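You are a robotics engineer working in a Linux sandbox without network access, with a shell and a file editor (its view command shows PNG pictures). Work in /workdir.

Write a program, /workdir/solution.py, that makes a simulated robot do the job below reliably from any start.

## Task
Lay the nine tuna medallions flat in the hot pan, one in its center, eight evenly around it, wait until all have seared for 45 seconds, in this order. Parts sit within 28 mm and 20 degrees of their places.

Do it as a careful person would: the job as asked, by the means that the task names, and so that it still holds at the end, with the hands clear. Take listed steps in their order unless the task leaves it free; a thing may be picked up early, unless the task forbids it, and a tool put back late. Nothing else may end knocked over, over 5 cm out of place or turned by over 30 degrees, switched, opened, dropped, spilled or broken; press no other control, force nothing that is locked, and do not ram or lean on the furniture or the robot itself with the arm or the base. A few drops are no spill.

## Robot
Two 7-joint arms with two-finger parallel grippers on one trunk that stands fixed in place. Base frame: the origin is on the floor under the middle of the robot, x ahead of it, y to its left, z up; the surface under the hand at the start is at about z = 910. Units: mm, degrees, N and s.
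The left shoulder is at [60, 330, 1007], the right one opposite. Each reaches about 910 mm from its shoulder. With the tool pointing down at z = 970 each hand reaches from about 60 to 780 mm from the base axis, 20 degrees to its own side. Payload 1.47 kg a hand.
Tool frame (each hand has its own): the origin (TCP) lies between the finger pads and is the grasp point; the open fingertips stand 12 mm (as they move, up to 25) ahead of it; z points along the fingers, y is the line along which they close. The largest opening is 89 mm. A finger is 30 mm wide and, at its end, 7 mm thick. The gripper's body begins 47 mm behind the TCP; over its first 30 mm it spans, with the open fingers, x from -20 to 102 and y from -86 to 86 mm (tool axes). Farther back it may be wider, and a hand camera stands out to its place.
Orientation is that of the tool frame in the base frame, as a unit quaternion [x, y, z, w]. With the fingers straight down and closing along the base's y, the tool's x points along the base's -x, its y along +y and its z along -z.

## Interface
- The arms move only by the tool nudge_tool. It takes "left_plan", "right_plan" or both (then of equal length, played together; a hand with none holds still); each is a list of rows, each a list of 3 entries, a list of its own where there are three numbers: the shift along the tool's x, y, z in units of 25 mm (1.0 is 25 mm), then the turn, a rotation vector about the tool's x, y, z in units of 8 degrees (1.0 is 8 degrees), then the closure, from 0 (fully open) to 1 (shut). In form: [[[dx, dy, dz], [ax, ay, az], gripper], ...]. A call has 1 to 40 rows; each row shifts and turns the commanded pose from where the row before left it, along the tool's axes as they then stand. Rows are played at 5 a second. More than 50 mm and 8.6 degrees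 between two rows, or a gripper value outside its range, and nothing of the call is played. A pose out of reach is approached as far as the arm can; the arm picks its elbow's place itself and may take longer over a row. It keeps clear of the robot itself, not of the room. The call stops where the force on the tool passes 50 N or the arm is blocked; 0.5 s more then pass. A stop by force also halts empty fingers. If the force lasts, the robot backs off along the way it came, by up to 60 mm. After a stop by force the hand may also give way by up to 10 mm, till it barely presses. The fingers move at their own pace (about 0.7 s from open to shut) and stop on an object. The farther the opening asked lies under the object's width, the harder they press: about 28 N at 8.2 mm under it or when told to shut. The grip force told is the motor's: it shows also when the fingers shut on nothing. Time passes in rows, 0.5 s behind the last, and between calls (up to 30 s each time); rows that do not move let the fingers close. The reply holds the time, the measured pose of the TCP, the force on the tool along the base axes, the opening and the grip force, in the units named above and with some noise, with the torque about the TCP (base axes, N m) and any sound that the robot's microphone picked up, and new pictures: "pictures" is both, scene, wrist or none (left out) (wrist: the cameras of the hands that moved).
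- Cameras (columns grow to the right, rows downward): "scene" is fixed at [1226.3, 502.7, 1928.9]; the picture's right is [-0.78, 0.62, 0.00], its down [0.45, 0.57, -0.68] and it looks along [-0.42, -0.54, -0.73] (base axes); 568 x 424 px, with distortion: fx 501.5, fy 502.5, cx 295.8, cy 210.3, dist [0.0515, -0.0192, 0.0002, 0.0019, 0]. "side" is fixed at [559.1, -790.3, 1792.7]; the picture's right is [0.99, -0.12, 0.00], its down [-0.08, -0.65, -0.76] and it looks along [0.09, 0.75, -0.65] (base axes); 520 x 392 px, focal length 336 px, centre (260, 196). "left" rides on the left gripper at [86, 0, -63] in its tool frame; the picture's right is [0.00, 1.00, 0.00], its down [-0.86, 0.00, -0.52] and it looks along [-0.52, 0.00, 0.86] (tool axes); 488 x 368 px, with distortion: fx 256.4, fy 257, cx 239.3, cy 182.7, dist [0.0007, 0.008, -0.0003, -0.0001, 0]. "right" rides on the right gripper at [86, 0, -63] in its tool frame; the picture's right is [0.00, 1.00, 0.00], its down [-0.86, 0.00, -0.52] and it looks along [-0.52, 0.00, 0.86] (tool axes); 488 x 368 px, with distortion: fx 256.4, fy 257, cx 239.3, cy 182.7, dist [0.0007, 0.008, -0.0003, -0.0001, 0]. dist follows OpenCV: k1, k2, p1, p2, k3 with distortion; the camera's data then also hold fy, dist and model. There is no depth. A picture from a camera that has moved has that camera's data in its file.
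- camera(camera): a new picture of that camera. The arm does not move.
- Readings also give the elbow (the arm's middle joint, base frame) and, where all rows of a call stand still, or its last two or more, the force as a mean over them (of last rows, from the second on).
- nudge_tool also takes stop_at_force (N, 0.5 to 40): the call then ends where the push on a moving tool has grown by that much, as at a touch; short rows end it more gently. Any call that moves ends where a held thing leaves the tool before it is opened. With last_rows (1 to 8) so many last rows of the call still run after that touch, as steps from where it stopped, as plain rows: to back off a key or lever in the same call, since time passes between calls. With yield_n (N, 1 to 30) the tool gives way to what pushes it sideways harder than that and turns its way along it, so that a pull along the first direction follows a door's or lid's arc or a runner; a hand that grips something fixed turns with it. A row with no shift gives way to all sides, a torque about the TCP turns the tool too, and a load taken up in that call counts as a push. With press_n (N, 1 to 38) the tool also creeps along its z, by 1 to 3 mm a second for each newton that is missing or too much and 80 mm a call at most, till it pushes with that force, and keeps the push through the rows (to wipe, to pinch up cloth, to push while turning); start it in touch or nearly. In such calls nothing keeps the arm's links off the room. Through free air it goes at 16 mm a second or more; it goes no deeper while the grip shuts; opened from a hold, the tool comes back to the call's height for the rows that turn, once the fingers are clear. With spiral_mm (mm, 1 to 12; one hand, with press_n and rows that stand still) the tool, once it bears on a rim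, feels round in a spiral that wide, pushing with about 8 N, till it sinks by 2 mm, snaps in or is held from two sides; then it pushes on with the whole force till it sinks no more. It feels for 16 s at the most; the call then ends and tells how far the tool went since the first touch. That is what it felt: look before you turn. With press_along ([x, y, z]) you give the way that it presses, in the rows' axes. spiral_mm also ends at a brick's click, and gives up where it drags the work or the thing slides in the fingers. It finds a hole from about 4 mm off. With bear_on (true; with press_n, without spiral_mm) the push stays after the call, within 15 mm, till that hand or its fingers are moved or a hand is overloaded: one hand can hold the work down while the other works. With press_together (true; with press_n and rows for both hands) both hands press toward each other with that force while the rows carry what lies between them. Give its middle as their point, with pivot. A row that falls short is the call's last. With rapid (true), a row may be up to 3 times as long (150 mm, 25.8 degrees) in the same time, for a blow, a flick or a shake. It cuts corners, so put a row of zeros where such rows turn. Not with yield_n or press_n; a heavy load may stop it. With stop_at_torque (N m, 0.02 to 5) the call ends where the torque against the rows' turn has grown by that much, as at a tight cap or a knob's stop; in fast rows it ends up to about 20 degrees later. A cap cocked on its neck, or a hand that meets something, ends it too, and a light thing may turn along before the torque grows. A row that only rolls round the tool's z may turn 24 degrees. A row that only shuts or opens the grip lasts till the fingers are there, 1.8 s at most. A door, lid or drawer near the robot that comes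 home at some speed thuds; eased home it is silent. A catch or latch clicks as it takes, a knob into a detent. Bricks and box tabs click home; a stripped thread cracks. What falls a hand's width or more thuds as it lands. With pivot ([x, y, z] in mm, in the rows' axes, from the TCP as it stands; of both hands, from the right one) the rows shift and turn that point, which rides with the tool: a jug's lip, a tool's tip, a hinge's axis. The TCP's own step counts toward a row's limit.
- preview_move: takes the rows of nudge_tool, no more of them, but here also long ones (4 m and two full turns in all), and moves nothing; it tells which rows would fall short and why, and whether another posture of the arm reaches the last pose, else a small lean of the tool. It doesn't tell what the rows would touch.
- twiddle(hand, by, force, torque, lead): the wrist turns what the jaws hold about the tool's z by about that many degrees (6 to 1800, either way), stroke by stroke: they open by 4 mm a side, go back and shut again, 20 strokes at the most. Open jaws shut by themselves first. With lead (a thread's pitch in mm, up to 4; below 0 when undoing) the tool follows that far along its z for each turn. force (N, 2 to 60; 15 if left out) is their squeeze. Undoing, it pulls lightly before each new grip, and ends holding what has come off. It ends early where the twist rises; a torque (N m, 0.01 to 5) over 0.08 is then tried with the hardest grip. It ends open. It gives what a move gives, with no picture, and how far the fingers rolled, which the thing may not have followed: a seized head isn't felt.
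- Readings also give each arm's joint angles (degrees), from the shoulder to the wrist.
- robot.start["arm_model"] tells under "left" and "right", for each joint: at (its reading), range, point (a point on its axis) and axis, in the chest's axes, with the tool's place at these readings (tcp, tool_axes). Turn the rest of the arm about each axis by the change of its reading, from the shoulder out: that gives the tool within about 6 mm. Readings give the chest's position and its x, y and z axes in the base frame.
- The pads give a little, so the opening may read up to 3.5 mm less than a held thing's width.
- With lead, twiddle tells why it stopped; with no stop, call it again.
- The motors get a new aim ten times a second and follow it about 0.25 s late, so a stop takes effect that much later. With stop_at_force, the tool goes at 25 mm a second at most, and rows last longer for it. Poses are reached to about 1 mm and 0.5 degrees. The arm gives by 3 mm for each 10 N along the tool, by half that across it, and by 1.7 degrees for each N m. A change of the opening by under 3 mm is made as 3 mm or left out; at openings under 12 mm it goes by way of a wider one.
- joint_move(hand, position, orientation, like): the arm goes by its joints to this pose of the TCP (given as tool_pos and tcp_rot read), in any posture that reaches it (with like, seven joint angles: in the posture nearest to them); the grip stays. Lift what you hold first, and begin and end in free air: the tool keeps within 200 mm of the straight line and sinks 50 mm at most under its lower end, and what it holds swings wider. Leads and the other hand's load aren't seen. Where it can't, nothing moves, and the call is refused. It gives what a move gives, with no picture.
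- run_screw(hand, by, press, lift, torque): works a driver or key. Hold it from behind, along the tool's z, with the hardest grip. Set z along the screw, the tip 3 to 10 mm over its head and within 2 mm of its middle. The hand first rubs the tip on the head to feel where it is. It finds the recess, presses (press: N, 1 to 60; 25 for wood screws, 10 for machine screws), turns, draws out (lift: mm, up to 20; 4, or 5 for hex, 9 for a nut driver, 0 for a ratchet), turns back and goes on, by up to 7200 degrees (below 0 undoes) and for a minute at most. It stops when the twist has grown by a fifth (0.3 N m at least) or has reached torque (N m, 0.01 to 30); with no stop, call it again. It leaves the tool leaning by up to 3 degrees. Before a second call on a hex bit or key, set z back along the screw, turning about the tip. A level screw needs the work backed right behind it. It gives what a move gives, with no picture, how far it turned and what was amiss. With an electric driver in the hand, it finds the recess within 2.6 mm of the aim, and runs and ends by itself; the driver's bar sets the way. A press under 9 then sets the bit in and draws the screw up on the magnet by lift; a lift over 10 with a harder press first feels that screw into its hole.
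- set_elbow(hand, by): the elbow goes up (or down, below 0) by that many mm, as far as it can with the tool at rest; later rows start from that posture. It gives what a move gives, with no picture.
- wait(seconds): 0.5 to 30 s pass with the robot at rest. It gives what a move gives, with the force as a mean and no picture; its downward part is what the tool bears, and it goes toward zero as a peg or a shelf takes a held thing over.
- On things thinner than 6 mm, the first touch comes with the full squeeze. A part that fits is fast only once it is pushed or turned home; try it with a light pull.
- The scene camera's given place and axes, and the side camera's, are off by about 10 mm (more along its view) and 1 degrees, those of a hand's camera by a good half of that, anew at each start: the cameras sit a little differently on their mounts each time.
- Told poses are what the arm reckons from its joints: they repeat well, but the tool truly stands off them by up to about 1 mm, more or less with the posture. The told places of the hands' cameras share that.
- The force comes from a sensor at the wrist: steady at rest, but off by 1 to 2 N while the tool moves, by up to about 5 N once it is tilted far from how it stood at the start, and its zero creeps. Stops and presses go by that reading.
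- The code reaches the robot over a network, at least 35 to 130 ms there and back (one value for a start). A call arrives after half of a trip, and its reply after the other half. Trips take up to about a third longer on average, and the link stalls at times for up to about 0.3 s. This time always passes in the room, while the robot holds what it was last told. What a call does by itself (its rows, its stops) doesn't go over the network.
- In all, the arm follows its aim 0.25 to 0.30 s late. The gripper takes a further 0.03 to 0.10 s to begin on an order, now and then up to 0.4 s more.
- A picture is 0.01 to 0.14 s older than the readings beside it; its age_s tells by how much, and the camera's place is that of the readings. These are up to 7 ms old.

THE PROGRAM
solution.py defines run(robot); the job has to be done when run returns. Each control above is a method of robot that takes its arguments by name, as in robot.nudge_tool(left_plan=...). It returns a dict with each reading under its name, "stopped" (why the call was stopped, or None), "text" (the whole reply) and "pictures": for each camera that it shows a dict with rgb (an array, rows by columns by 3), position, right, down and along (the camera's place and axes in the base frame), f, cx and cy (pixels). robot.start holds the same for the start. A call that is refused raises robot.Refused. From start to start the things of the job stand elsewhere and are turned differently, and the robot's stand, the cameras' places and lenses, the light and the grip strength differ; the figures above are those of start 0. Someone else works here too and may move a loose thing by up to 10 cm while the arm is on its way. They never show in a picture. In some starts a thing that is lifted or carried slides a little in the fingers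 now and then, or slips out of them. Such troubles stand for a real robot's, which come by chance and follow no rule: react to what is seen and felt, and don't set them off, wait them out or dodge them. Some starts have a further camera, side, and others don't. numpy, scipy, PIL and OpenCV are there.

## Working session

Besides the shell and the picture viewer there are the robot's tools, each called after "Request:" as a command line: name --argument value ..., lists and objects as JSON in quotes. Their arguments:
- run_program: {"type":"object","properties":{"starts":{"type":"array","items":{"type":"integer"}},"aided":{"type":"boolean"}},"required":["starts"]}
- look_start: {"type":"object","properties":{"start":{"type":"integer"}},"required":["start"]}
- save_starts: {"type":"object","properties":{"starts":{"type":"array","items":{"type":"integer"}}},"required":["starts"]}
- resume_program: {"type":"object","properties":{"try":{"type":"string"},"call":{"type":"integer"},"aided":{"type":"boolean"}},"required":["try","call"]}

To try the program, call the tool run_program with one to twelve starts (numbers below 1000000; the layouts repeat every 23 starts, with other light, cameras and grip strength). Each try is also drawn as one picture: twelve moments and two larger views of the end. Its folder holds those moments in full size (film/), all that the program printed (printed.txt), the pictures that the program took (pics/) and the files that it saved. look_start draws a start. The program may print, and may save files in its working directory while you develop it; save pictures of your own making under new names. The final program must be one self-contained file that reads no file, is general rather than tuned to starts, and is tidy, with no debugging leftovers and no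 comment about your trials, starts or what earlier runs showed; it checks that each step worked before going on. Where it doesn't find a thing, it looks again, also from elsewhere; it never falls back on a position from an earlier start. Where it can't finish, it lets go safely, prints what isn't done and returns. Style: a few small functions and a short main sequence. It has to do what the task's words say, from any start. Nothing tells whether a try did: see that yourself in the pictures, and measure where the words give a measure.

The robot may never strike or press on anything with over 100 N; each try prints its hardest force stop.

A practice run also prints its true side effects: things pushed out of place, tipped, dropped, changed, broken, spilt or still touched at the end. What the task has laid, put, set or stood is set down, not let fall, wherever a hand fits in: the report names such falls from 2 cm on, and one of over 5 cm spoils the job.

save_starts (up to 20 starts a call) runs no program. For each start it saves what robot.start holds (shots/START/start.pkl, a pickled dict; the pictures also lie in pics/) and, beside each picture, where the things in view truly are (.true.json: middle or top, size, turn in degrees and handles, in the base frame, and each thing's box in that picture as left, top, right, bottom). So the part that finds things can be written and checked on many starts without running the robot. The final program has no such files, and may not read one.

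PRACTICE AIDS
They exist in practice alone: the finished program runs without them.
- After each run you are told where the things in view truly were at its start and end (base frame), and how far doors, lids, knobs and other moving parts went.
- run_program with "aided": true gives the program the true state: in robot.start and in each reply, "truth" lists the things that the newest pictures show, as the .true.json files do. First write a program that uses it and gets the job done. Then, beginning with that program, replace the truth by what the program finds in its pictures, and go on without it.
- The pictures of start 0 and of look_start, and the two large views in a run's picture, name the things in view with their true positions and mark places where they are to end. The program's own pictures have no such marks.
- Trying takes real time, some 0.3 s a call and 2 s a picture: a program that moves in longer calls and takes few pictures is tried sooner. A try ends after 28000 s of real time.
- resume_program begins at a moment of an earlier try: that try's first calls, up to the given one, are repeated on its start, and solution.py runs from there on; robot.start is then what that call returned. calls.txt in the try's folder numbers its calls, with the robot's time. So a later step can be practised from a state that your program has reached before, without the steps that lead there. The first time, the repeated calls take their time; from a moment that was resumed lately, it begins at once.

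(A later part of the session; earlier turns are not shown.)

View /workdir/v/s2.png

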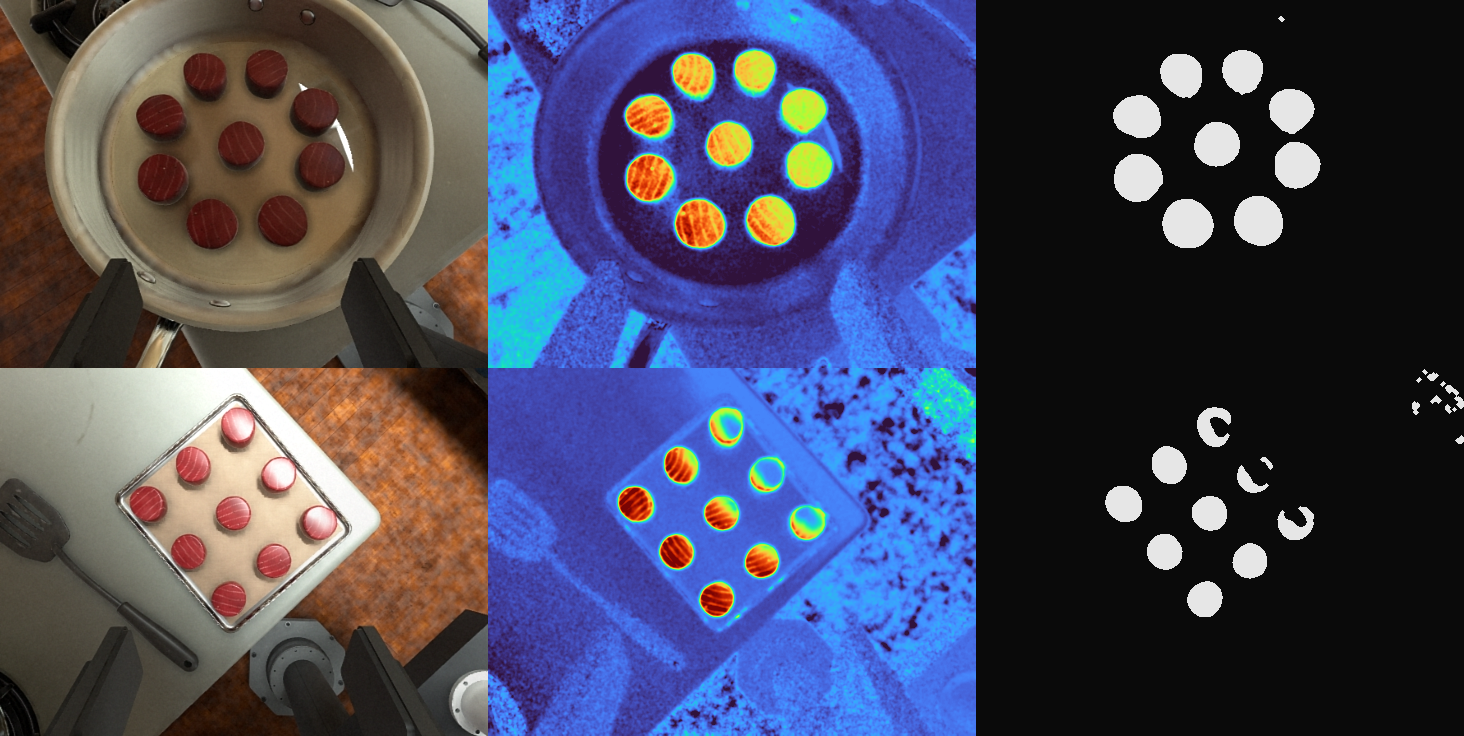

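```bash
cd /workdir; cat core.py
```

```text
"""Lay nine tuna medallions in the hot pan, one in the centre and eight around it, and let them sear.

Units are mm, degrees, N and s, in the robot's base frame. A hand's attitude is given by the azimuth
that it faces, the lean of its fingers from straight down toward that azimuth, and a sideways bank.
"""
import itertools
from collections import namedtuple

import cv2
import numpy as np
from scipy import ndimage
from scipy.optimize import least_squares, linear_sum_assignment
from scipy.signal import fftconvolve
from scipy.spatial.transform import Rotation

UP = np.array([0.0, 0.0, 1.0])

# The job and the sizes of its things.
COUNT, RING, SEAR_TIME = 9, 78.0, 45.0
NEAR_ENOUGH, WELL_PLACED, TOLERANCE = 7.0, 14.0, 25.0
RADIUS, THICK = 21.0, 22.0
COUNTER = 910.0
TRAY_FLOOR, PAN_FLOOR, PAN_RIM = COUNTER + 4, COUNTER + 25.5, COUNTER + 85.5
PAN_INNER, PAN_OUTER, PAN_LOOP = 131.0, 139.5, 175.0

# The arms and grippers.
SHOULDER = {"left": np.array([60.0, 330.0, 1007.0]), "right": np.array([60.0, -330.0, 1007.0])}
INWARD = {"left": -1.0, "right": 1.0}
ARM_LENGTH, HAND_LENGTH, WRIST_OFFSET = 648.5, 246.7, 76.0
CAMERA = np.array([86.0, 0.0, -63.0])
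TIP, HALF_FINGER, TIP_GAP, PUSH_HEIGHT = 23.6, 15.0, 7.5, 12.0
WIDE, READY, RELEASED, HOLDING, NARROW = 89.0, 56.0, 48.0, 39.0, 14.0
GRIP_FORCE = 4.8
# Balls (x, y, z, radius; tool frame) that outline a hand opened to RELEASED.
FINGERS = [(sx * x, sy * y, z, r) for sx in (-1, 1) for sy in (-1, 1) for x, y, z, r in [
    (11.5, 27.5, 20, 4), (10, 29, 11, 5), (10, 29.5, 3, 5.5), (9, 31, -11, 7), (9, 35, -22, 7), (8, 50, -37, 7),
    (3, 66, -46, 7)]]
PALM = [(x, sy * y, z, r) for sy in (-1, 1) for x, y, z, r in [
    (0, 36, -63, 18), (0, 26, -90, 26), (0, 12, -130, 36), (0, 0, -170, 40), (-35, 0, -215, 45), (-76, 0, -247, 45)]
    + [(-52, 12, z, 3.5) for z in (-87, -93.5, -100, -106.5, -113)]]
OUTLINE = np.array(FINGERS + PALM)

LEANS = np.array([0, 8, 15, 20, 25, 30, 35, 40, 45, 50, 54, 57.5])
IMPOSSIBLE = 1000.0

# foot: the point of the supporting surface under the middle; facing: the azimuth that a tilted one
# looks toward; rise: how far it is lifted off that surface.
Piece = namedtuple("Piece", "foot tilt facing rise", defaults=(0, 0, 0))
Lay = namedtuple("Lay", "cost azimuth bank short")
FLAT = [(0, 0, 0)]
ANY_REST = (FLAT + [(0, 0, THICK)] + [(90, a, 0) for a in range(0, 180, 20)]
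            + [(t, a, 0) for t in (25, 45) for a in range(0, 360, 30)])


class Trouble(Exception):
    """The job cannot go on."""


# ---------------------------------------------------------------- geometry

def heading(azimuth):
    a = np.radians(azimuth)
    return np.stack([np.cos(a), np.sin(a), 0 * a], -1)


def bearing(origin, point):
    return np.degrees(np.arctan2(point[1] - origin[1], point[0] - origin[0]))


def apart(a, b):
    """Level distance."""
    return np.linalg.norm((a - b)[..., :2], axis=-1)


def at_height(point, z):
    return np.array([point[0], point[1], z])


def in_pan(point, pan):
    return apart(point, pan) < PAN_INNER


def lies_flat(piece):
    return not (piece.tilt or piece.rise)


def attitude(azimuth, lean, bank=0.0):
    angles = np.stack(np.broadcast_arrays(azimuth, bank, -lean), -1)
    return Rotation.from_euler("ZXY", angles, degrees=True) * Rotation.from_rotvec([np.pi, 0, 0])


def tip_pose(point, azimuth, lean):
    """The pose that puts the fingers' lowest edge at the point."""
    rot = attitude(azimuth, lean)
    return point - rot.apply([-HALF_FINGER, 0, TIP]), rot


def grip_pose(foot, azimuth, lean, bank=0.0):
    """The pose that holds a medallion standing at foot, close to the pads' lowest corner."""
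    t, rot = np.radians(lean), attitude(azimuth, lean, bank)
    ahead = np.maximum(TIP * np.sin(t) - HALF_FINGER * np.cos(t) + 1, 0)
    below = TIP_GAP + TIP * np.cos(t) + HALF_FINGER * np.sin(t)
    offset = attitude(azimuth, 0.0, bank).apply(np.stack([ahead, 0 * t, below], -1))
    return foot - offset + np.multiply.outer(RADIUS * np.abs(np.sin(np.radians(bank))), UP), rot


def spare_reach(side, pos, rot):
    """How far the arm is from being fully stretched at this pose."""
    axis = rot.apply(UP)
    wrist = pos - HAND_LENGTH * axis - SHOULDER[side]
    across = np.linalg.norm(np.cross(wrist, axis), axis=-1)
    return ARM_LENGTH - np.hypot((wrist * axis).sum(-1), across - WRIST_OFFSET)


def within_reach(side, pos, rot, spare):
    """The pose, drawn back toward the shoulder as far as the arm needs."""
    back = -heading(bearing(SHOULDER[side], pos))
    tries = pos + np.outer(np.arange(0, 600, 2), back)
    return tries[np.argmax(spare_reach(side, tries, rot) > spare)], rot


def clear_of_pan(point, pan):
    """The point, raised as far as a loaded hand needs to pass over the pan and its loop handle."""
    return at_height(point, max(point[2], PAN_RIM + 55 - max(apart(point, pan) - PAN_OUTER - 85, 0)))


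# ---------------------------------------------------------------- seeing

def project(pic, points):
    d = points - pic["position"]
    depth = np.maximum(d @ pic["along"], 1.0)
    x, y = (np.clip(d @ pic[axis] / depth, -1.3, 1.3) for axis in ("right", "down"))
    k1, k2, p1, p2, k3 = pic.get("dist", np.zeros(5))
    r = x * x + y * y
    gain = 1 + r * (k1 + r * (k2 + r * k3))
    u = x * gain + 2 * p1 * x * y + p2 * (r + 2 * x * x)
    v = y * gain + 2 * p2 * x * y + p1 * (r + 2 * y * y)
    return np.stack([pic["cx"] + pic["f"] * u, pic["cy"] + pic.get("fy", pic["f"]) * v], -1)


def along_rays(pic, points, z):
    """Where the camera's rays through the points meet the level z."""
    rays = points - pic["position"]
    return pic["position"] + rays * (z - pic["position"][2]) / rays[:, 2:]


def level_grid(centre, span, step=1.0):
    s = np.arange(-span, span + step / 2, step)
    x, y = np.meshgrid(s, s, indexing="ij")
    return centre + np.stack([x, y, 0 * x], -1)


def sample(pic, image, grid):
    return cv2.remap(np.float32(image), np.float32(project(pic, grid)), None, cv2.INTER_LINEAR)


def fill_hull(image, points, value):
    return cv2.fillConvexPoly(image, cv2.convexHull(np.int32(np.round(points * 16))), value, shift=4)


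def peaks(score, grid, least, spacing):
    """The grid's points with locally best scores, best first."""
    score, found = score.copy(), []
    while score.max() > least:
        found.append(grid[np.unravel_index(score.argmax(), score.shape)])
        score[apart(grid, found[-1]) < spacing] = least
    return found


def faint(image, share):
    """Where the image stays under this share of its strongest value nearby."""
    return image < share * ndimage.maximum_filter(cv2.GaussianBlur(image, (0, 0), 2), 41)


def tuna_evidence(pic):
    """+1 where the picture is tuna red, -1 where it is not, 0 where a finger hides the view."""
    r, g, b = np.log(cv2.GaussianBlur(np.float32(pic["rgb"]), (0, 0), 0.8) + 14).transpose(2, 0, 1)
    redness = np.minimum(r - g - 1.15 * (g - b), r - g)
    mirrored = faint(redness, 0.32) & faint(np.exp(r) - np.exp(r - redness), 0.25)
    red = ndimage.binary_opening((redness > 0.17) & ~mirrored, iterations=2)
    evidence = np.float32(ndimage.binary_fill_holes(red)) * 2 - 1
    for finger in pic.get("fingers", []):
        fill_hull(evidence, project(pic, finger), 0)
    return evidence


def red_spots(pic):
    """Rough places of medallion-sized red things anywhere on the counter."""
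    grid = level_grid(np.array([550, 0, TRAY_FLOOR + THICK / 2]), 600, 3.0)
    red = np.float32(sample(pic, tuna_evidence(pic), grid) > 0)
    return peaks(cv2.GaussianBlur(red, (0, 0), 3.5) - cv2.GaussianBlur(red, (0, 0), 10), grid, 0.4, 40)


def find_rims(pic, centre, span, step, least):
    """Middles of the circles of the pan's size at the height of its rim, best first."""
    grid = level_grid(at_height(centre, PAN_RIM), span + 150, step)
    grey = np.log(cv2.GaussianBlur(pic["rgb"].mean(2), (0, 0), 0.8) + 15)
    seen = cv2.erode(sample(pic, np.ones_like(grey), grid), np.ones((7, 7))) > 0.99
    gx, gy = np.gradient(cv2.GaussianBlur(sample(pic, grey, grid), (0, 0), 0.8))
    edges = seen * (gx + 1j * gy) ** 2 / (gx * gx + gy * gy + 0.001)
    around = level_grid(np.zeros(3), 150, step)
    ring = np.exp(-0.5 * ((np.linalg.norm(around, axis=-1) - PAN_OUTER) / step) ** 2)
    kernel = ring / ring.sum() * np.exp(-2j * np.arctan2(around[..., 1], around[..., 0]))
    return [at_height(p, PAN_FLOOR) for p in peaks(fftconvolve(edges, kernel, "same").real, grid, least, 100)]


def height_of(piece):
    t = np.radians(piece.tilt)
    return piece.rise + THICK * np.cos(t) + 2 * RADIUS * np.sin(t)


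def silhouette(pic, piece, grid):
    """The cells of a level 1 mm grid that the piece covers in the picture."""
    circle = RADIUS * heading(np.arange(0, 360, 15))
    edges = np.vstack([circle + THICK / 2 * UP, circle - THICK / 2 * UP])
    tipped = Rotation.from_rotvec(piece.tilt * heading(piece.facing + 90), degrees=True).apply(edges)
    cells = along_rays(pic, piece.foot + height_of(piece) / 2 * UP + tipped, grid[0, 0, 2]) - grid[0, 0]
    return fill_hull(np.zeros(grid.shape[:2], np.float32), cells[:, 1::-1], 1)


def unexplained(pic, grid, pieces):
    evidence = sample(pic, pic["evidence"], grid)
    for piece in pieces:
        evidence *= 1 - silhouette(pic, piece, grid)
    return evidence


def agreement(evidence, shape):
    """The red that the shape explains less what contradicts it, both with a little play at its edge."""
    play = cv2.getStructuringElement(cv2.MORPH_ELLIPSE, (3, 3))
    return (np.maximum(evidence, 0) * cv2.dilate(shape, play)
            + np.minimum(evidence, 0) * cv2.erode(shape, play, iterations=2)).sum()


def fit_piece(pics, near, others, rests):
    """The medallion near a point that best explains the red that the others leave, or None."""
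    window = level_grid(near + THICK / 2 * UP, 64)
    evidence = [unexplained(pic, window, others) for pic in pics]
    best, best_score = None, 0.0
    for rest in rests:
        piece = Piece(near, *rest)
        shapes = [silhouette(pic, piece, window[16:-16, 16:-16]) for pic in pics]
        gain = sum(cv2.matchTemplate(e, s, cv2.TM_CCORR) for e, s in zip(evidence, shapes))
        i, j = np.unravel_index(cv2.GaussianBlur(gain, (0, 0), 1.5).argmax(), gain.shape)
        covered = [e[i:i + len(s), j:j + len(s)] for e, s in zip(evidence, shapes)]
        score = sum(map(agreement, covered, shapes)) * (1.0 if lies_flat(piece) else 0.94)
        if score > max(best_score, 0.6 * np.sum(np.abs(covered) * shapes), 0.3 * np.sum(shapes)):
            best, best_score = Piece(near + [i - 16, j - 16, 0], *rest), score
    return best


def find_pieces(pics, centre, span, rests):
    """The medallions that lie around centre, on the surface at its height."""
    grid = level_grid(centre + THICK / 2 * UP, span + 30)
    untried, pieces = apart(grid, centre) < span, []
    evidence = [unexplained(pic, grid, []) for pic in pics]
    for _ in range(3 * COUNT):
        score = cv2.GaussianBlur(np.mean(evidence, 0), (0, 0), 8) * untried
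        if score.max() < 0.25:
            break
        seed = at_height(grid[np.unravel_index(score.argmax(), score.shape)], centre[2])
        untried &= apart(grid, seed) > 15
        piece = fit_piece(pics, seed, pieces, rests)
        if piece:
            pieces.append(piece)
            evidence = [e * (1 - silhouette(pic, piece, grid)) for e, pic in zip(evidence, pics)]
    for _ in range(len(pieces)):
        piece = fit_piece(pics, pieces.pop(0).foot, pieces, rests)
        pieces += [piece] if piece else []
    return pieces


def remounted(pic, mount):
    """The picture with its camera shifted and turned, in its own axes, by mount."""
    axes = np.array([pic["right"], pic["down"], pic["along"]])
    right, down, along = Rotation.from_rotvec(mount[3:] @ axes, degrees=True).apply(axes)
    return dict(pic, position=pic["position"] + mount[:3] @ axes, right=right, down=down, along=along)


def fit_mount(pics, centre):
    """The camera correction that makes the pictures agree on the medallions, or None."""
    seen = [[p.foot + THICK / 2 * UP for p in find_pieces([pic], centre, 170, FLAT)] for pic in pics]
    pairs = [(pics[i], a, pics[j], b) for i, j in itertools.combinations(range(len(pics)), 2)
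             for a in seen[i] for b in seen[j] if apart(a, b) < 35]

    def moved(pic, point, mount):
        new = remounted(pic, mount)
        ray = sum((point - pic["position"]) @ pic[axis] * new[axis] for axis in ("right", "down", "along"))
        return along_rays(new, new["position"] + ray[None], point[2])[0, :2]

    def misfit(mount):
        gaps = [moved(p, a, mount) - moved(q, b, mount) for p, a, q, b in pairs]
        return np.concatenate(gaps + [mount / [6, 6, 8, 0.6, 0.6, 0.6]])

    if len(pairs) < 10:
        return None
    fit = least_squares(misfit, np.zeros(6), loss="soft_l1", x_scale=[6, 6, 8, 0.6, 0.6, 0.6], ftol=1e-3)
    return fit.x if np.percentile(np.abs(fit.fun), 85) < 2 else None


# ---------------------------------------------------------------- planning

def lack(value, wanted):
    return np.maximum(wanted - value, 0)


def pose_cost(side, pos, rot, opening, pan, others):
    """How hard each of these poses is: near the end of the reach, the pan's wall or other medallions."""
    def gap(level, vertical):
        outside = np.hypot(np.maximum(level, 0), np.maximum(vertical, 0))
        return (outside + np.minimum(np.maximum(level, vertical), 0) - OUTLINE[:, 3]).min(1)

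    shape = OUTLINE[:, :3].copy()
    shape[:len(FINGERS), 1] += np.sign(shape[:len(FINGERS), 1]) * (opening - RELEASED) / 2
    balls = pos[:, None] + shape @ rot.inv().as_matrix()
    out = apart(balls, pan)
    from_inside = np.maximum(PAN_INNER - out, out - PAN_LOOP)
    wall = gap(np.where(in_pan(pos, pan)[:, None], from_inside, out - PAN_OUTER), balls[..., 2] - PAN_RIM)
    spare = spare_reach(side, pos, rot)
    cost = 0.5 * lack(wall, 9) ** 2 + 0.2 * lack(spare, 15) + IMPOSSIBLE * ((spare < 1.5) | (wall < -3))
    for foot in others:
        if apart(foot, pos).min() < 90:
            cost += 0.5 * lack(gap(apart(balls, foot) - RADIUS, balls[..., 2] - foot[2] - THICK), 4) ** 2
    return cost


def plan_picks(side, foot, pan, others):
    """For each lean, the cost and azimuth of the best grasp. Facing inward keeps the wrist bent."""
    lean, swing = (a.ravel() for a in np.meshgrid(LEANS, np.arange(-60, 101, 10), indexing="ij"))
    azimuth = bearing(SHOULDER[side], foot) + INWARD[side] * swing
    pos, rot = grip_pose(foot, azimuth, lean)
    folded = np.clip(spare_reach(side, pos, rot) / 100 - 0.4, 0, 1)
    cost = pose_cost(side, pos, rot, READY, pan, others) + folded * np.abs(swing - 70) * (0.01 + 0.003 * lean)
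    cost, azimuth = cost.reshape(len(LEANS), -1), azimuth.reshape(len(LEANS), -1)
    return cost.min(1), azimuth[np.arange(len(LEANS)), cost.argmin(1)]


def plan_push(side, foot, direction, pan, others):
    """The cost and pose of the easiest way to meet a medallion's upper edge with the nearly shut fingertips."""
< truncated lines 341-489 >
...[side]

    def nearest_hand(self, point):
        return self.use(min(SHOULDER, key=lambda s: apart(SHOULDER[s], point) + 80 * self.hands[s].parked))

    def view(self, hand, target, swing, least_lean, distance):
        """A picture of the target, which stays clear of the fingers in it."""
        shoulder = SHOULDER[hand.side]
        swing += np.clip((760 - apart(shoulder, target)) / 4, 0, 50)
        for lean in range(least_lean, 60, 5):
            rot = attitude(bearing(shoulder, target) + INWARD[hand.side] * swing, lean)
            pos = clear_of_pan(target - rot.apply(CAMERA + distance * np.array([-0.37, 0, 0.93])), self.pan)
            if spare_reach(hand.side, pos, rot) > 0:
                break
        if not hand.holds():
            hand.opening = WIDE
        hand.travel(*within_reach(hand.side, pos, rot, 15), self.pan)
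        return hand.look()

    def views(self, hand, target):
        return [self.view(hand, target, *how) for how in ((30, 50, 290), (0, 30, 330), (-25, 5, 240))]

    def find_things(self):
        """Find the tray and the likely places of the pan, roughly."""
        pics = self.robot.start["pictures"]
        for _ in range(3):
            spots = np.array([spot for pic in pics.values() for spot in red_spots(pic)])
            rims = [rim for name in ("scene", "side") if name in pics
                    for rim in find_rims(pics[name], np.array([600, 0]), 600, 3.0, 0.5)]
            if len(spots) >= 5 and rims:
                close = apart(spots[:, None], spots) < 130
                self.tray = at_height(spots[close[close.sum(1).argmax()]].mean(0), TRAY_FLOOR)
                return sorted(rims, key=lambda rim: apart(rim, self.tray))
            for hand in self.hands.values():
                hand.unfold()
            pics = {name: self.robot.camera(camera=name)["pictures"][name] for name in pics}
        raise Trouble("the medallions or the pan are not to be seen")

    def calibrate(self, hand):
        """Learn how the hand's camera sits from several looks at the tray, and note what lies there."""
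        for _ in range(3):
            pics = self.views(hand, self.tray)
            mount = fit_mount(pics, self.tray)
            if mount is not None:
                hand.mount = mount
                self.pieces = find_pieces([remounted(pic, mount) for pic in pics], self.tray, 170, FLAT)
                return
            self.recentre_tray(pics[1])
        raise Trouble(f"the {hand.side} camera's pictures of the tray do not agree")

    def recentre_tray(self, pic):
        spots = [s for s in red_spots(pic) if apart(s, self.tray) < 220 and apart(s, self.pan) > 220]
        if spots:
            self.tray = at_height(np.mean(spots, 0), TRAY_FLOOR)

    def prepare(self):
        likely = self.find_things()
        self.pan = likely[0]
        for hand in self.hands.values():
            hand.unfold()
        for side in sorted(SHOULDER, key=lambda s: -apart(SHOULDER[s], self.pan)):
            self.calibrate(self.use(side))
        for self.pan, swing in itertools.product(likely, (0, 25)):
            if self.track_pan(self.view(self.nearest_hand(self.pan), self.pan, swing, 45, 360), 130, 0.5):
                self.check_pan(self.nearest_hand(self.pan))
                self.pattern = plan_pattern(self.pan)
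                return
        raise Trouble("the pan is not to be seen")

    def track_pan(self, pic, span, least):
        rims = find_rims(pic, self.pan, span, 1.0, least)
        if rims:
            self.pan = rims[0]
        return bool(rims)

    def survey(self, centre):
        """Look at the pan or at a stretch of counter from three sides and renew what is known of it."""
        inside = in_pan(centre, self.pan)
        pics = self.views(self.nearest_hand(centre), self.pan if inside else centre)
        if inside:
            self.track_pan(pics[1], 130, 0.4)
        centre, span = (self.pan, 115) if inside else (at_height(centre, TRAY_FLOOR), 170)

        def here(piece):
            return in_pan(piece.foot, self.pan) == inside and apart(piece.foot, centre) < span + 15

        found = [p for p in find_pieces(pics, centre, span, ANY_REST) if here(p)]
        self.pieces = found + [p for p in self.pieces if not here(p)]

    def recount(self, first):
        """Look for all the medallions anew, beginning at this point."""
        self.pieces = [p for p in self.pieces if in_pan(p.foot, self.pan)]
        looked = []
        elsewhere = (spot for name in ("scene", "side", "left", "right") if name in self.robot.start["pictures"]
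                     for spot in sorted(red_spots(self.robot.camera(camera=name)["pictures"][name]),
                                        key=lambda spot: apart(spot, first)))
        for centre in itertools.chain([first, self.tray, self.pan], elsewhere, [(self.tray + self.pan) / 2]):
            known = any(apart(centre, p.foot) < 40 for p in self.pieces) and len(looked) >= 3
            if not known and all(apart(centre, spot) > 60 for spot in looked) and len(looked) < 9:
                self.survey(centre)
                looked.append(self.pan if in_pan(centre, self.pan) else centre)
            if len(self.pieces) >= COUNT:
                return

    def above(self, hand, pose, height):
        return within_reach(hand.side, clear_of_pan(pose[0] + height * UP, self.pan), pose[1], 8)

    def pick(self, hand, foot, azimuth, lean):
        """Take up the medallion near foot with a gentle grip; True if it is held."""
        hand.opening = READY
        if not hand.travel(*self.above(hand, grip_pose(foot, azimuth, lean), 60), self.pan):
            hand.unfold()
            return False
        found = [p.foot for p in find_pieces([hand.look()], foot, 60, FLAT) if apart(p.foot, foot) < 15]
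        if not found:
            return False
        pose = grip_pose(found[0], azimuth, lean)
        if hand.lower(*pose) < 4:
            hand.grip()
        hand.go(self.above(hand, pose, 40), step=20)
        return hand.holds()

    def carry(self, hand, pose):
        """Bring the held medallion to the pose, going on where it has only slid in the fingers."""
        for _ in range(6):
            if not hand.holds() or np.linalg.norm(hand.pose()[0] - pose[0]) < 8:
                return hand.holds()
            hand.travel(*pose, self.pan)
        return False

    def set_down(self, hand, pos, rot):
        """Lower the held medallion until it touches, and let go; False if it met something higher up."""
        landed = hand.lower(pos - UP, rot) < 13
        if landed:
            hand.set_opening(RELEASED)
        self.withdraw(hand)
        return landed

    def stroke(self, hand, first, last):
        """Lower the nearly shut fingertips into the first pose and draw them to the last."""
        hand.opening = NARROW
        if hand.travel(*self.above(hand, first, 45), self.pan) and hand.lower(*first) < 4:
            hand.go(within_reach(hand.side, *last, 0), step=4, stop_at_force=5)
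        self.withdraw(hand)

    def withdraw(self, hand):
        pos, rot = hand.pose()
        hand.go((pos + 20 * UP - rot.apply(8 * UP), rot), self.above(hand, (pos, rot), 60), step=28)

    def check_pan(self, hand):
        """Look into the pan and renew what is known of it."""
        pic = self.view(hand, self.pan, 0, 45, 250)
        self.track_pan(pic, 130, 0.4)
        outside = [p for p in self.pieces if not in_pan(p.foot, self.pan)]
        self.pieces = outside + find_pieces([pic], self.pan, 115, FLAT)

    def slide(self, hand, index):
        """Push a medallion that lies short of its place on to it, beyond the reach of the grip."""
        for _ in range(2):
            place = self.pan + self.pattern[index]
            foot, *others = sorted((p.foot for p in self.pieces), key=lambda f: apart(f, place))
            direction = bearing(foot, place)
            outward = heading(direction) @ heading(bearing(SHOULDER[hand.side], place))
            if not NEAR_ENOUGH < apart(foot, place) < 55 or outward < 0.8:
                return
            cost, first = plan_push(hand.side, foot - 5 * heading(direction), direction, self.pan, others)
            if cost > 40:
                return
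            self.stroke(hand, first, plan_push(hand.side, place, direction, self.pan, others)[1])
            self.check_pan(hand)

    def topple(self, piece):
        """Stroke over a medallion that leans, stands on edge or lies on others, so that it falls flat."""
        def room(way):
            end = piece.foot + 35 * way
            others = [apart(end, p.foot) - RADIUS for p in self.pieces if p is not piece]
            return min(others + [abs(apart(end, self.pan) - PAN_INNER), 45]) - 0.02 * apart(end, self.pan)

        facings = {0: range(0, 360, 45), 90: (piece.facing, piece.facing + 180)}.get(piece.tilt, [piece.facing])
        way = max(map(heading, facings), key=room)
        top = piece.foot + max(height_of(piece) - 11, THICK + 3) * UP
        hand = self.nearest_hand(top)
        ends = np.array([top - 45 * way, top + 25 * way])
        costs, azimuths = plan_picks(hand.side, max(ends, key=lambda p: apart(p, SHOULDER[hand.side])), self.pan, [])
        best = np.argmin(costs + 0.1 * np.abs(LEANS - 20))
        self.stroke(hand, *(tip_pose(end, azimuths[best], LEANS[best]) for end in ends))
        self.recount(piece.foot)

    def pan_in_place(self, hand):
        """Whether the pan still stands where it was last seen."""
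        before, rims = self.pan, find_rims(hand.look(), self.pan, 20, 1.0, 0.12)
        if not (rims and apart(rims[0], before) < 6):
            self.track_pan(self.view(hand, before, 0, 45, 330), 130, 0.4)
        return apart(self.pan, before) < 8

    def lay(self, hand, pose):
        """Bring the held medallion into the pan and set it down; True if that worked."""
        hover = self.above(hand, pose, 60)
        return (self.carry(hand, hover) and self.pan_in_place(hand) and self.carry(hand, hover)
                and self.set_down(hand, *pose))

    def transfer(self, piece, index, side):
        """Move one medallion to a place of the pattern and see where it has come to lie."""
        others = [p for p in self.pieces if p is not piece]
        feet = [p.foot for p in others]
        costs, azimuths = plan_picks(side, piece.foot, self.pan, feet)
        lays = plan_lays(side, self.pan + self.pattern[index], self.pan, feet)
        best = np.argmin(costs + lays.cost)
        lean, lay, hand = LEANS[best], Lay(*(a[best] for a in lays)), self.use(side)
        foot = self.pan + self.pattern[index] - lay.short * heading(lay.azimuth)
        if (self.pick(hand, piece.foot, azimuths[best], lean)
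                and self.lay(hand, grip_pose(foot, lay.azimuth, lean, lay.bank))):
            self.attempts[index] += 1
            self.pieces = others
            self.check_pan(hand)
            if len(self.pieces) == len(others) + 1:
                return self.slide(hand, index)
        elif in_pan(piece.foot, self.pan):
            self.attempts[index] += 1
        back = grip_pose(piece.foot, azimuths[best], lean)
        if hand.holds() and self.carry(hand, self.above(hand, back, 40)) and not self.set_down(hand, *back):
            raise Trouble("a medallion can neither be laid nor put back")
        self.recount(at_height(hand.pose()[0], TRAY_FLOOR))

    def next_move(self):
        """Share the places out among the medallions; the (piece, place's index, side) to move next, or None."""
        places, feet = self.pan + self.pattern, np.array([p.foot for p in self.pieces]).reshape(-1, 3)
        off = apart(feet[:, None], places)
        placed = off < np.select([self.attempts < 2, self.attempts < 4], [WELL_PLACED, TOLERANCE - 3], 30)
        loose, free = np.flatnonzero(~placed.any(1)), np.flatnonzero(~placed.any(0))
        if not len(loose) or not len(free):
            return None
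        sides, strayed = list(SHOULDER), in_pan(feet, self.pan)
        picks = np.array([[plan_picks(s, feet[m], self.pan, np.delete(feet, m, 0))[0] for s in sides] for m in loose])
        lays = np.array([[plan_lays(s, places[p], self.pan, feet[placed.any(1)]).cost for s in sides] for p in free])
        by_side = (picks[:, None] + lays[None]).min(3) + [self.hands[s].parked for s in sides]
        cost = np.minimum(by_side.min(2), IMPOSSIBLE)
        bias = strayed[loose, None] * (0.3 * off[np.ix_(loose, free)] - 100 * (free == 0))
        moves = [(loose[m], free[p], sides[by_side[m, p].argmin()])
                 for m, p in zip(*linear_sum_assignment(cost + bias)) if cost[m, p] < IMPOSSIBLE]

        def urgency(move):
            m, p, side = move
            distance = apart(places[p], SHOULDER[side])
            return strayed[m], p == 0, distance > 905, not self.hands[side].parked, distance

        if not moves:
            return None
        m, p, side = max(moves, key=urgency)
        return self.pieces[m], p, side

    def arrange(self):
        """Work until no medallion that can be moved is off its place."""
        if len(self.pieces) != COUNT:
            self.recount(self.tray)
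        for _ in range(3 * COUNT):
            crooked = [p for p in self.pieces if not lies_flat(p)]
            move = None if crooked else self.next_move()
            if crooked:
                self.topple(crooked[0])
            elif move:
                self.transfer(*move)
            else:
                return

    def empty_places(self):
        """Look closely into the pan and count the places that have no medallion lying flat on them."""
        self.survey(self.pan)
        return sum(not any(lies_flat(p) and apart(p.foot, place) < TOLERANCE for p in self.pieces)
                   for place in self.pan + self.pattern)

    def stand_clear(self):
        """Set down what is still held, and draw both hands back."""
        for hand in self.hands.values():
            if hand.holds():
                pos, rot = hand.pose()
                hand.go((at_height(pos, COUNTER + THICK), rot), step=4, stop_at_force=3)
                hand.set_opening(RELEASED)
                self.withdraw(hand)
            if self.pan is not None:
                self.park(hand)


def run(robot):
    cook = Cook(robot)
    try:
        cook.prepare()
        for _ in range(3):
            cook.arrange()
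            empty = cook.empty_places()
            if not empty:
                break
        else:
            raise Trouble(f"{empty} of the {COUNT} places in the pan have no medallion lying flat")
        cook.stand_clear()
        for _ in range(2):
            robot.wait(seconds=SEAR_TIME / 2)
        print(f"Done: all {COUNT} medallions lie in their places and have seared for {SEAR_TIME:.0f} s.")
    except (Trouble, robot.Refused) as reason:
        print(f"Not done: the medallions are not all laid and seared, as {reason}.")
        cook.stand_clear()
```

```bash
cd /workdir; cat debug.py build.sh; cat t7.py; cat t8.py; ls; ls runs
```

```text
# ======== practice-only logging
import pickle as _pk, functools as _ft, time as _time
np.set_printoptions(suppress=True, precision=1, linewidth=200)
_S = dict(truth=None, log=[], t=0)
class _Spy:
    def __init__(s, r): s._r = r; s.start = r.start; s.Refused = r.Refused
    def __getattr__(s, n):
        def f(**k):
            r = getattr(s._r, n)(**k); _S['t'] = r.get('t', _S['t'])
            if _S['t'] > 450: print('Not done: time guard'); raise SystemExit
            if r.get('truth') and n == 'camera': _S['truth'] = r['truth']
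            if n in ('nudge_tool', 'joint_move'):
                h = k.get('hand') or ('left' if 'left_plan' in k else 'right')
                print(f"    . {r['t']} {h[0]} {len(k.get(h+'_plan', []))} {np.array(r[h+'_tool_pos'])} F{np.array(r[h+'_force'])} w{r[h+'_gripper_width']} {r[h+'_gripper_force']} q{np.array(r[h+'_joint angles']).round().astype(int)}", ('STOP ' + r['stopped'][8:70]) if r['stopped'] else '', *[l for l in r['text'].splitlines() if 'sound' in l or 'heard' in l or 'out of reach' in l])
            return r
        return f
def _tr():
    return [t for t in _S['truth'] or [] if t['name'] == 'tuna medallion']
def _pp(ps):
    out = []
    for p in ps:
        s = f"({p.foot[0]:.0f},{p.foot[1]:.0f}" + ('' if lies_flat(p) else f" ODD{p[1:]}")
        if _tr():
            t = min(_tr(), key=lambda t: apart(np.array(t['centre']), p.foot)); s += f" e{apart(np.array(t['centre']), p.foot):.0f}" + (f" T{t['tilt']}" if t['tilt'] > 3 else '')
        out.append(s + ')')
    return f"{len(ps)}: " + ''.join(out)
def _wrap(name):
    f = getattr(Cook, name)
    def g(s, *a):
        print(f"> {_S['t']} {name}", *[x.side if isinstance(x, Hand) else _pp([x]) if isinstance(x, Piece) else np.round(x, 1) if isinstance(x, (float, np.ndarray)) else x if isinstance(x, (str, int, np.integer)) else '' for x in a])
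        r = f(s, *a)
        if name in ('survey', 'check_pan', 'calibrate', 'prepare'): print(f"< {name} pan {s.pan} {_pp(s.pieces)}", a[0].mount.round(1) if name == 'calibrate' else s.pattern[1] if name == 'prepare' else '')
        elif r is not None and not r: print(f"< {name} FAILED" if name != 'empty_places' else '< all there')
        return r
    setattr(Cook, name, g)
for _n in 'prepare calibrate survey recount pick carry set_down slide topple transfer check_pan empty_places pan_in_place stroke'.split(): _wrap(_n)
_fp = find_pieces
def find_pieces(pics, centre, span, rests):
    r = _fp(pics, centre, span, rests)
    if len(pics) > 1: _S['log'].append(dict(t=_S['t'], pics=[{k: v for k, v in p.items() if k != 'evidence'} for p in pics], centre=centre, span=span, n=len(rests), truth=_tr()))
    return r
_run = run
def run(robot):
    try: _run(_Spy(robot))
    finally:
        T = robot.camera(camera='scene').get('truth')
        if T:
            M = [t for t in T if t['name'] == 'tuna medallion']; P = [t for t in T if t['name'] == 'saute pan']
            if P and len(M) == 9:
                pan = np.array(P[0]['centre']) - 98 * heading(float(P[0]['yaw'])); X = np.array([t['centre'] for t in M])
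                def err(a):
                    D = apart(X[:, None], pan + np.vstack([np.zeros(3), RING * heading(a + np.arange(0, 360, 45))])); return D[linear_sum_assignment(D)].max()
                print('Done? worst', round(min(map(err, range(45))), 1), 'tilt', max(min(t['tilt'], 180 - t['tilt']) for t in M))
        _pk.dump(_S['log'], open('log.pkl', 'wb'))
        print(('~' * 3 + '\n') * 1, end='')
cat core.py debug.py > solution.py
cat >> solution.py <<'X'
import builtins as _b
_out = []
def print(*a, **k):
    s = ' '.join(map(str, a)); _out.append(s)
    if s.startswith(('Done', 'Not done')) or 'FAILED' in s: _b.print(_S['t'], s)
    if s.startswith('~'): open('trace.txt', 'w').write('\n'.join(_out))
X
import pickle, sys, glob, numpy as np, cv2, time
import core
from core import *
from multiprocessing import Pool
def scores(pics, near, others, rests):
    window = level_grid(near + THICK / 2 * UP, 64)
    evidence = [unexplained(pic, window, others) for pic in pics]
    out=[]
    for rest in rests:
        piece = Piece(near, *rest)
        shapes = [silhouette(pic, piece, window[16:-16, 16:-16]) for pic in pics]
        gain = sum(cv2.matchTemplate(e, s, cv2.TM_CCORR) for e, s in zip(evidence, shapes))
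        i, j = np.unravel_index(cv2.GaussianBlur(gain, (0, 0), 1.5).argmax(), gain.shape)
        covered = [e[i:i + len(s), j:j + len(s)] for e, s in zip(evidence, shapes)]
        out.append((sum(map(agreement, covered, shapes)),np.sum(np.abs(covered) * shapes)))
    return np.array(out)
def one(a):
    name,e=a
    cv2.setNumThreads(1)
    pics=[dict(p,evidence=tuna_evidence(p)) for p in e['pics']]
    ps=find_pieces(pics,e['centre'],e['span'],ANY_REST)
    T=[t for t in e['truth']]
    rows=[]
    for p in ps:
        S=scores(pics,p.foot,[q for q in ps if q is not p],ANY_REST)
        t=min(T,key=lambda t:apart(np.array(t['centre']),p.foot)) if T else None
        d=apart(np.array(t['centre']),p.foot) if t else 99
        rows.append((S[0,0]/S[0,1],S[1:,0].max()/S[0,0],d,(t['tilt']>15 or t['centre'][2]-p.foot[2]>16) if d<20 else -1,not lies_flat(p)))
    miss=sum(apart(np.array(t['centre']),e['centre'])<e['span']-40 and not any(apart(np.array(t['centre']),p.foot)<12 for p in ps) for t in T)
    single=[len(find_pieces([p],e['centre'],e['span'],FLAT)) for p in pics]
    return name,e['t'],np.array(rows,float).reshape(-1,5),miss,single
if __name__=='__main__':
    jobs=[(f.split('/')[1],e) for g in sys.argv[2:] for f in sorted(glob.glob(f'runs/{g}/log.pkl')) for e in pickle.load(open(f,'rb'))[::int(sys.argv[1])]]
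    R=Pool(4).map(one,jobs)
    for n,t,r,m,s in R:
        if m or (len(r) and (r[:,4].any() or (r[:,3]==1).any() or r[:,0].min()<0.75 or r[:,1].max()>1.04)): print(n,t,len(r),'miss',m,'single',s,[x.round(2).tolist() for x in r if x[4] or x[3]==1 or x[0]<0.75 or x[1]>1.04])
    A=np.vstack([r[2] for r in R]); F=A[A[:,3]==0]
    print(len(R),'sets',len(F),'flat: cover',np.percentile(F[:,0],[0,5,50,95,100]).round(2),'odd/flat',np.percentile(F[:,1],[0,5,50,95,100]).round(3),'err',np.percentile(F[:,2],[50,95,100]).round(1))
import pickle, sys, glob, json, re, numpy as np, cv2
from core import *
from PIL import Image
ims=[]
for run,t in [a.split(':') for a in sys.argv[1:]]:
    calls=[l.split() for l in open(f'runs/{run}/calls.txt') if l.split()[-1]=='camera']
    fs=sorted(f for f in glob.glob(f'runs/{run}/pics/*.png') if not f.split('/')[-1].startswith('000'))
    i=min(range(len(calls)),key=lambda i:abs(float(calls[i][1])-float(t)))
    p=dict(rgb=np.array(Image.open(fs[i]).convert('RGB')))
    r, g, b = np.log(cv2.GaussianBlur(np.float32(p["rgb"]), (0, 0), 0.8) + 14).transpose(2, 0, 1)
    R=np.minimum(r - g - 1.15 * (g - b), r - g)
    ims.append(np.hstack([p['rgb'][...,::-1],cv2.applyColorMap(np.uint8(np.clip(R+.2,0,1.2)/1.2*255),cv2.COLORMAP_TURBO),cv2.cvtColor(np.uint8(tuna_evidence(p)*110+120),cv2.COLOR_GRAY2BGR)]))
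cv2.imwrite('v/s2.png',np.vstack(ims))
base.py
build.sh
core.py
core_v1.py
core_v2.py
debug.py
exp.py
fitpan.py
geo.py
gr.py
grid.py
hv.py
lib.py
mont.py
pics
pv.py
runs
shots
showlog.py
sl.py
solution.py
start0
summ.py
t1.py
t2.py
t3.py
t4.py
t5.py
t6.py
t7.py
t8.py
v
vis.py
003_start8
004_start0
005_start8
006_start0
007_start0
007_start2
008_start0
009_start0
010_start0
011_start0
012_start0
012_start13
012_start8
013_start0
013_start13
013_start8
014_start1
014_start11
014_start16
014_start17
014_start2
014_start3
014_start4
014_start5
014_start6
014_start7
015_start4
016_start4
```

```bash
cd /workdir; sed -n 336,495p core.py
```

```text
def plan_push(side, foot, direction, pan, others):
    """The cost and pose of the easiest way to meet a medallion's upper edge with the nearly shut fingertips."""
    lean, swing = (a.ravel() for a in np.meshgrid(np.arange(35, 61, 2.5), (-12, -6, 0, 6, 12)))
    behind = RADIUS - 1 + (THICK - PUSH_HEIGHT) / np.tan(np.radians(lean))
    point = foot - behind[:, None] * heading(direction + swing) + PUSH_HEIGHT * UP
    pos, rot = tip_pose(point, direction + swing, lean)
    cost = pose_cost(side, pos, rot, NARROW, pan, others) + 0.1 * np.abs(swing)
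    return cost.min(), within_reach(side, pos[cost.argmin()], rot[cost.argmin()], 0.5)


def plan_lays(side, place, pan, others):
    """For each lean, the best way to lay a medallion at the place, or short of it to be slid there."""
    options = np.meshgrid(LEANS, (-35, -20, -10, -5, 0, 5, 10, 20, 35), (-14, -7, 0, 7, 14),
                          (0, 3, 6, 11, 16, 21, 26, 32, 40), indexing="ij")
    lean, swing, bank, short = (a.ravel() for a in options)
    azimuth = bearing(SHOULDER[side], place) + swing
    ahead, slid = heading(azimuth), short > NEAR_ENOUGH
    foot = place - short[:, None] * ahead
    cost = 0.05 * lean + 0.03 * np.abs(swing) + 0.3 * np.abs(bank) + np.where(slid, 10 + 0.1 * short, short)
    cost += slid * min(plan_push(side, place, bearing(SHOULDER[side], place), pan, others)[0], 60)
    for other in others:
        cost += IMPOSSIBLE * (apart(foot, other) < 2 * RADIUS + 2)
        cost += slid * lack(apart(foot - 40 * ahead, other), 38) ** 2
    pos, rot = grip_pose(foot, azimuth, lean, bank)
    cost += IMPOSSIBLE * ((spare_reach(side, pos, rot) < 0) | (slid & (lean < 45)))
    worth = np.flatnonzero(cost < IMPOSSIBLE)
    if len(worth):
        cost[worth] += pose_cost(side, pos[worth], rot[worth], RELEASED, pan, others)
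    rows = cost.reshape(len(LEANS), -1)
    best = rows.argmin(1) + rows.shape[1] * np.arange(len(LEANS))
    return Lay(cost[best], azimuth[best], bank[best], short[best])


def plan_pattern(pan):
    """The nine places relative to the pan's middle, the ring turned to where it is easiest to reach."""
    def effort(ring):
        return sum(min(plan_lays(side, pan + spot, pan, [pan]).cost.min() for side in SHOULDER) for spot in ring)

    rings = [RING * heading(turn + np.arange(0, 360, 45)) for turn in (0, -7, 7, -14, 14)]
    return np.vstack([np.zeros(3), min(rings, key=effort)])


# ---------------------------------------------------------------- a hand

class Hand:
    def __init__(self, robot, side):
        self.robot, self.side, self.reply = robot, side, robot.start
        self.opening, self.squeeze, self.mount, self.parked = WIDE, HOLDING, np.zeros(6), False

    def reading(self, name):
        return np.array(self.reply[f"{self.side}_{name}"])

    def pose(self):
        return self.reading("tool_pos"), Rotation.from_quat(self.reading("tcp_rot"))

    def play(self, rows, **options):
        """Play the rows with the present opening; True if nothing stopped them."""
        rows = [[list(shift), list(turn), 1 - self.opening / WIDE] for shift, turn in rows]
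        for first in range(0, len(rows), 40):
            self.reply = self.robot.nudge_tool(**{f"{self.side}_plan": rows[first:first + 40]}, **options)
            if self.reply["stopped"]:
                return False
        return True

    def go(self, *poses, step=45.0, **options):
        """Move through the poses in straight lines; True if the last one was reached."""
        (pos, rot), rows = self.pose(), []
        for to_pos, to_rot in poses:
            turn = (rot.inv() * to_rot).as_rotvec(degrees=True)
            n = int(max(np.linalg.norm(to_pos - pos) / step, np.linalg.norm(turn) / 8.4)) + 1
            for i in range(n):
                now = rot * Rotation.from_rotvec(turn * i / n, degrees=True)
                rows.append(((now.inv().apply(to_pos - pos) / n / 25).tolist(), (turn / n / 8).tolist()))
            pos, rot = to_pos, to_rot
        self.parked = False
        return self.play(rows, **options) and np.linalg.norm(self.pose()[0] - pos) < 8

    def travel(self, to_pos, to_rot, pan):
        """Move to a pose in free air, over the pan where it is in the way; True if it was reached."""
        pos, rot = self.pose()
        turn = (rot.inv() * to_rot).as_rotvec(degrees=True)
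        n = int(max(np.linalg.norm(to_pos - pos) / 42, np.linalg.norm(turn) / 8)) + 1
        way = [within_reach(self.side, clear_of_pan(pos + s * (to_pos - pos), pan),
                            rot * Rotation.from_rotvec(s * turn, degrees=True), 3) for s in np.arange(1, n) / n]
        return self.go(*way, (to_pos, to_rot), step=49.0)

    def lower(self, pos, rot):
        """Sink gently into the pose, stopping at a touch; how far above it the hand stays."""
        for _ in range(2):
            way = [within_reach(self.side, pos + 25 * UP, rot, 1)] if self.pose()[0][2] > pos[2] + 30 else []
            self.go(*way, (pos, rot), step=5, stop_at_force=3)
            if self.pose()[0][2] < pos[2] + 4:
                break
        return self.pose()[0][2] - pos[2]

    def set_opening(self, opening):
        self.opening = opening
        self.play([([0, 0, 0], [0, 0, 0])])

    def grip(self):
        """Close gently on a medallion, and learn which opening gives the wanted force."""
        self.set_opening(self.squeeze)
        if self.holds():
            self.squeeze = np.clip(self.squeeze + (self.reading("gripper_force") - GRIP_FORCE) / 2.5, 38.2, 40)
        else:
            self.opening = READY

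    def holds(self):
        return NARROW < self.opening < 2 * RADIUS and self.reading("gripper_force") > 0.9

    def rest_pose(self):
        azimuth = -35 * INWARD[self.side]
        return SHOULDER[self.side] + 400 * heading(azimuth) + 190 * UP, attitude(0.0, 10.0)

    def unfold(self):
        """Go to the rest pose with the elbow up and the camera on the far side of the hand."""
        pos, rot = self.rest_pose()
        self.reply = self.robot.joint_move(hand=self.side, position=pos.tolist(), orientation=rot.as_quat().tolist(),
                                           like=[-35, -15, 0, 90, 0, 85, -30])
        self.parked = True

    def annotated(self, pic):
        """The picture with the camera's correction, the fingers' place in it and its tuna evidence."""
        (pos, rot), half = self.pose(), self.reading("gripper_width") / 2
        finger = np.array([(x, half + y, z) for x in (-16, 16) for y, z in ((-1, 25), (10, 25), (-1, -30), (25, -30))])
        pic = dict(remounted(pic, self.mount), fingers=[pos + rot.apply(finger * [1, s, 1]) for s in (-1, 1)])
        return dict(pic, evidence=tuna_evidence(pic))

    def look(self):
        return self.annotated(self.robot.camera(camera=self.side)["pictures"][self.side])


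# ---------------------------------------------------------------- the job

class Cook:
    def __init__(self, robot):
        self.robot = robot
        self.hands = {side: Hand(robot, side) for side in SHOULDER}
        self.pan = self.tray = self.pattern = None
        self.pieces, self.attempts = [], np.zeros(COUNT)

    def park(self, hand):
        if not hand.parked:
            if not hand.travel(*hand.rest_pose(), self.pan) or abs(hand.reading("joint angles")[2]) > 60:
                hand.unfold()
            hand.parked = True

    def use(self, side):
        """The hand of this side, with the other one out of its way."""
        self.park(self.hands["left" if side == "right" else "right"])
        return self.hands[side]

    def nearest_hand(self, point):
        return self.use(min(SHOULDER, key=lambda s: apart(SHOULDER[s], point) + 80 * self.hands[s].parked))

    def view(self, hand, target, swing, least_lean, distance):
        """A picture of the target, which stays clear of the fingers in it."""
        shoulder = SHOULDER[hand.side]
```

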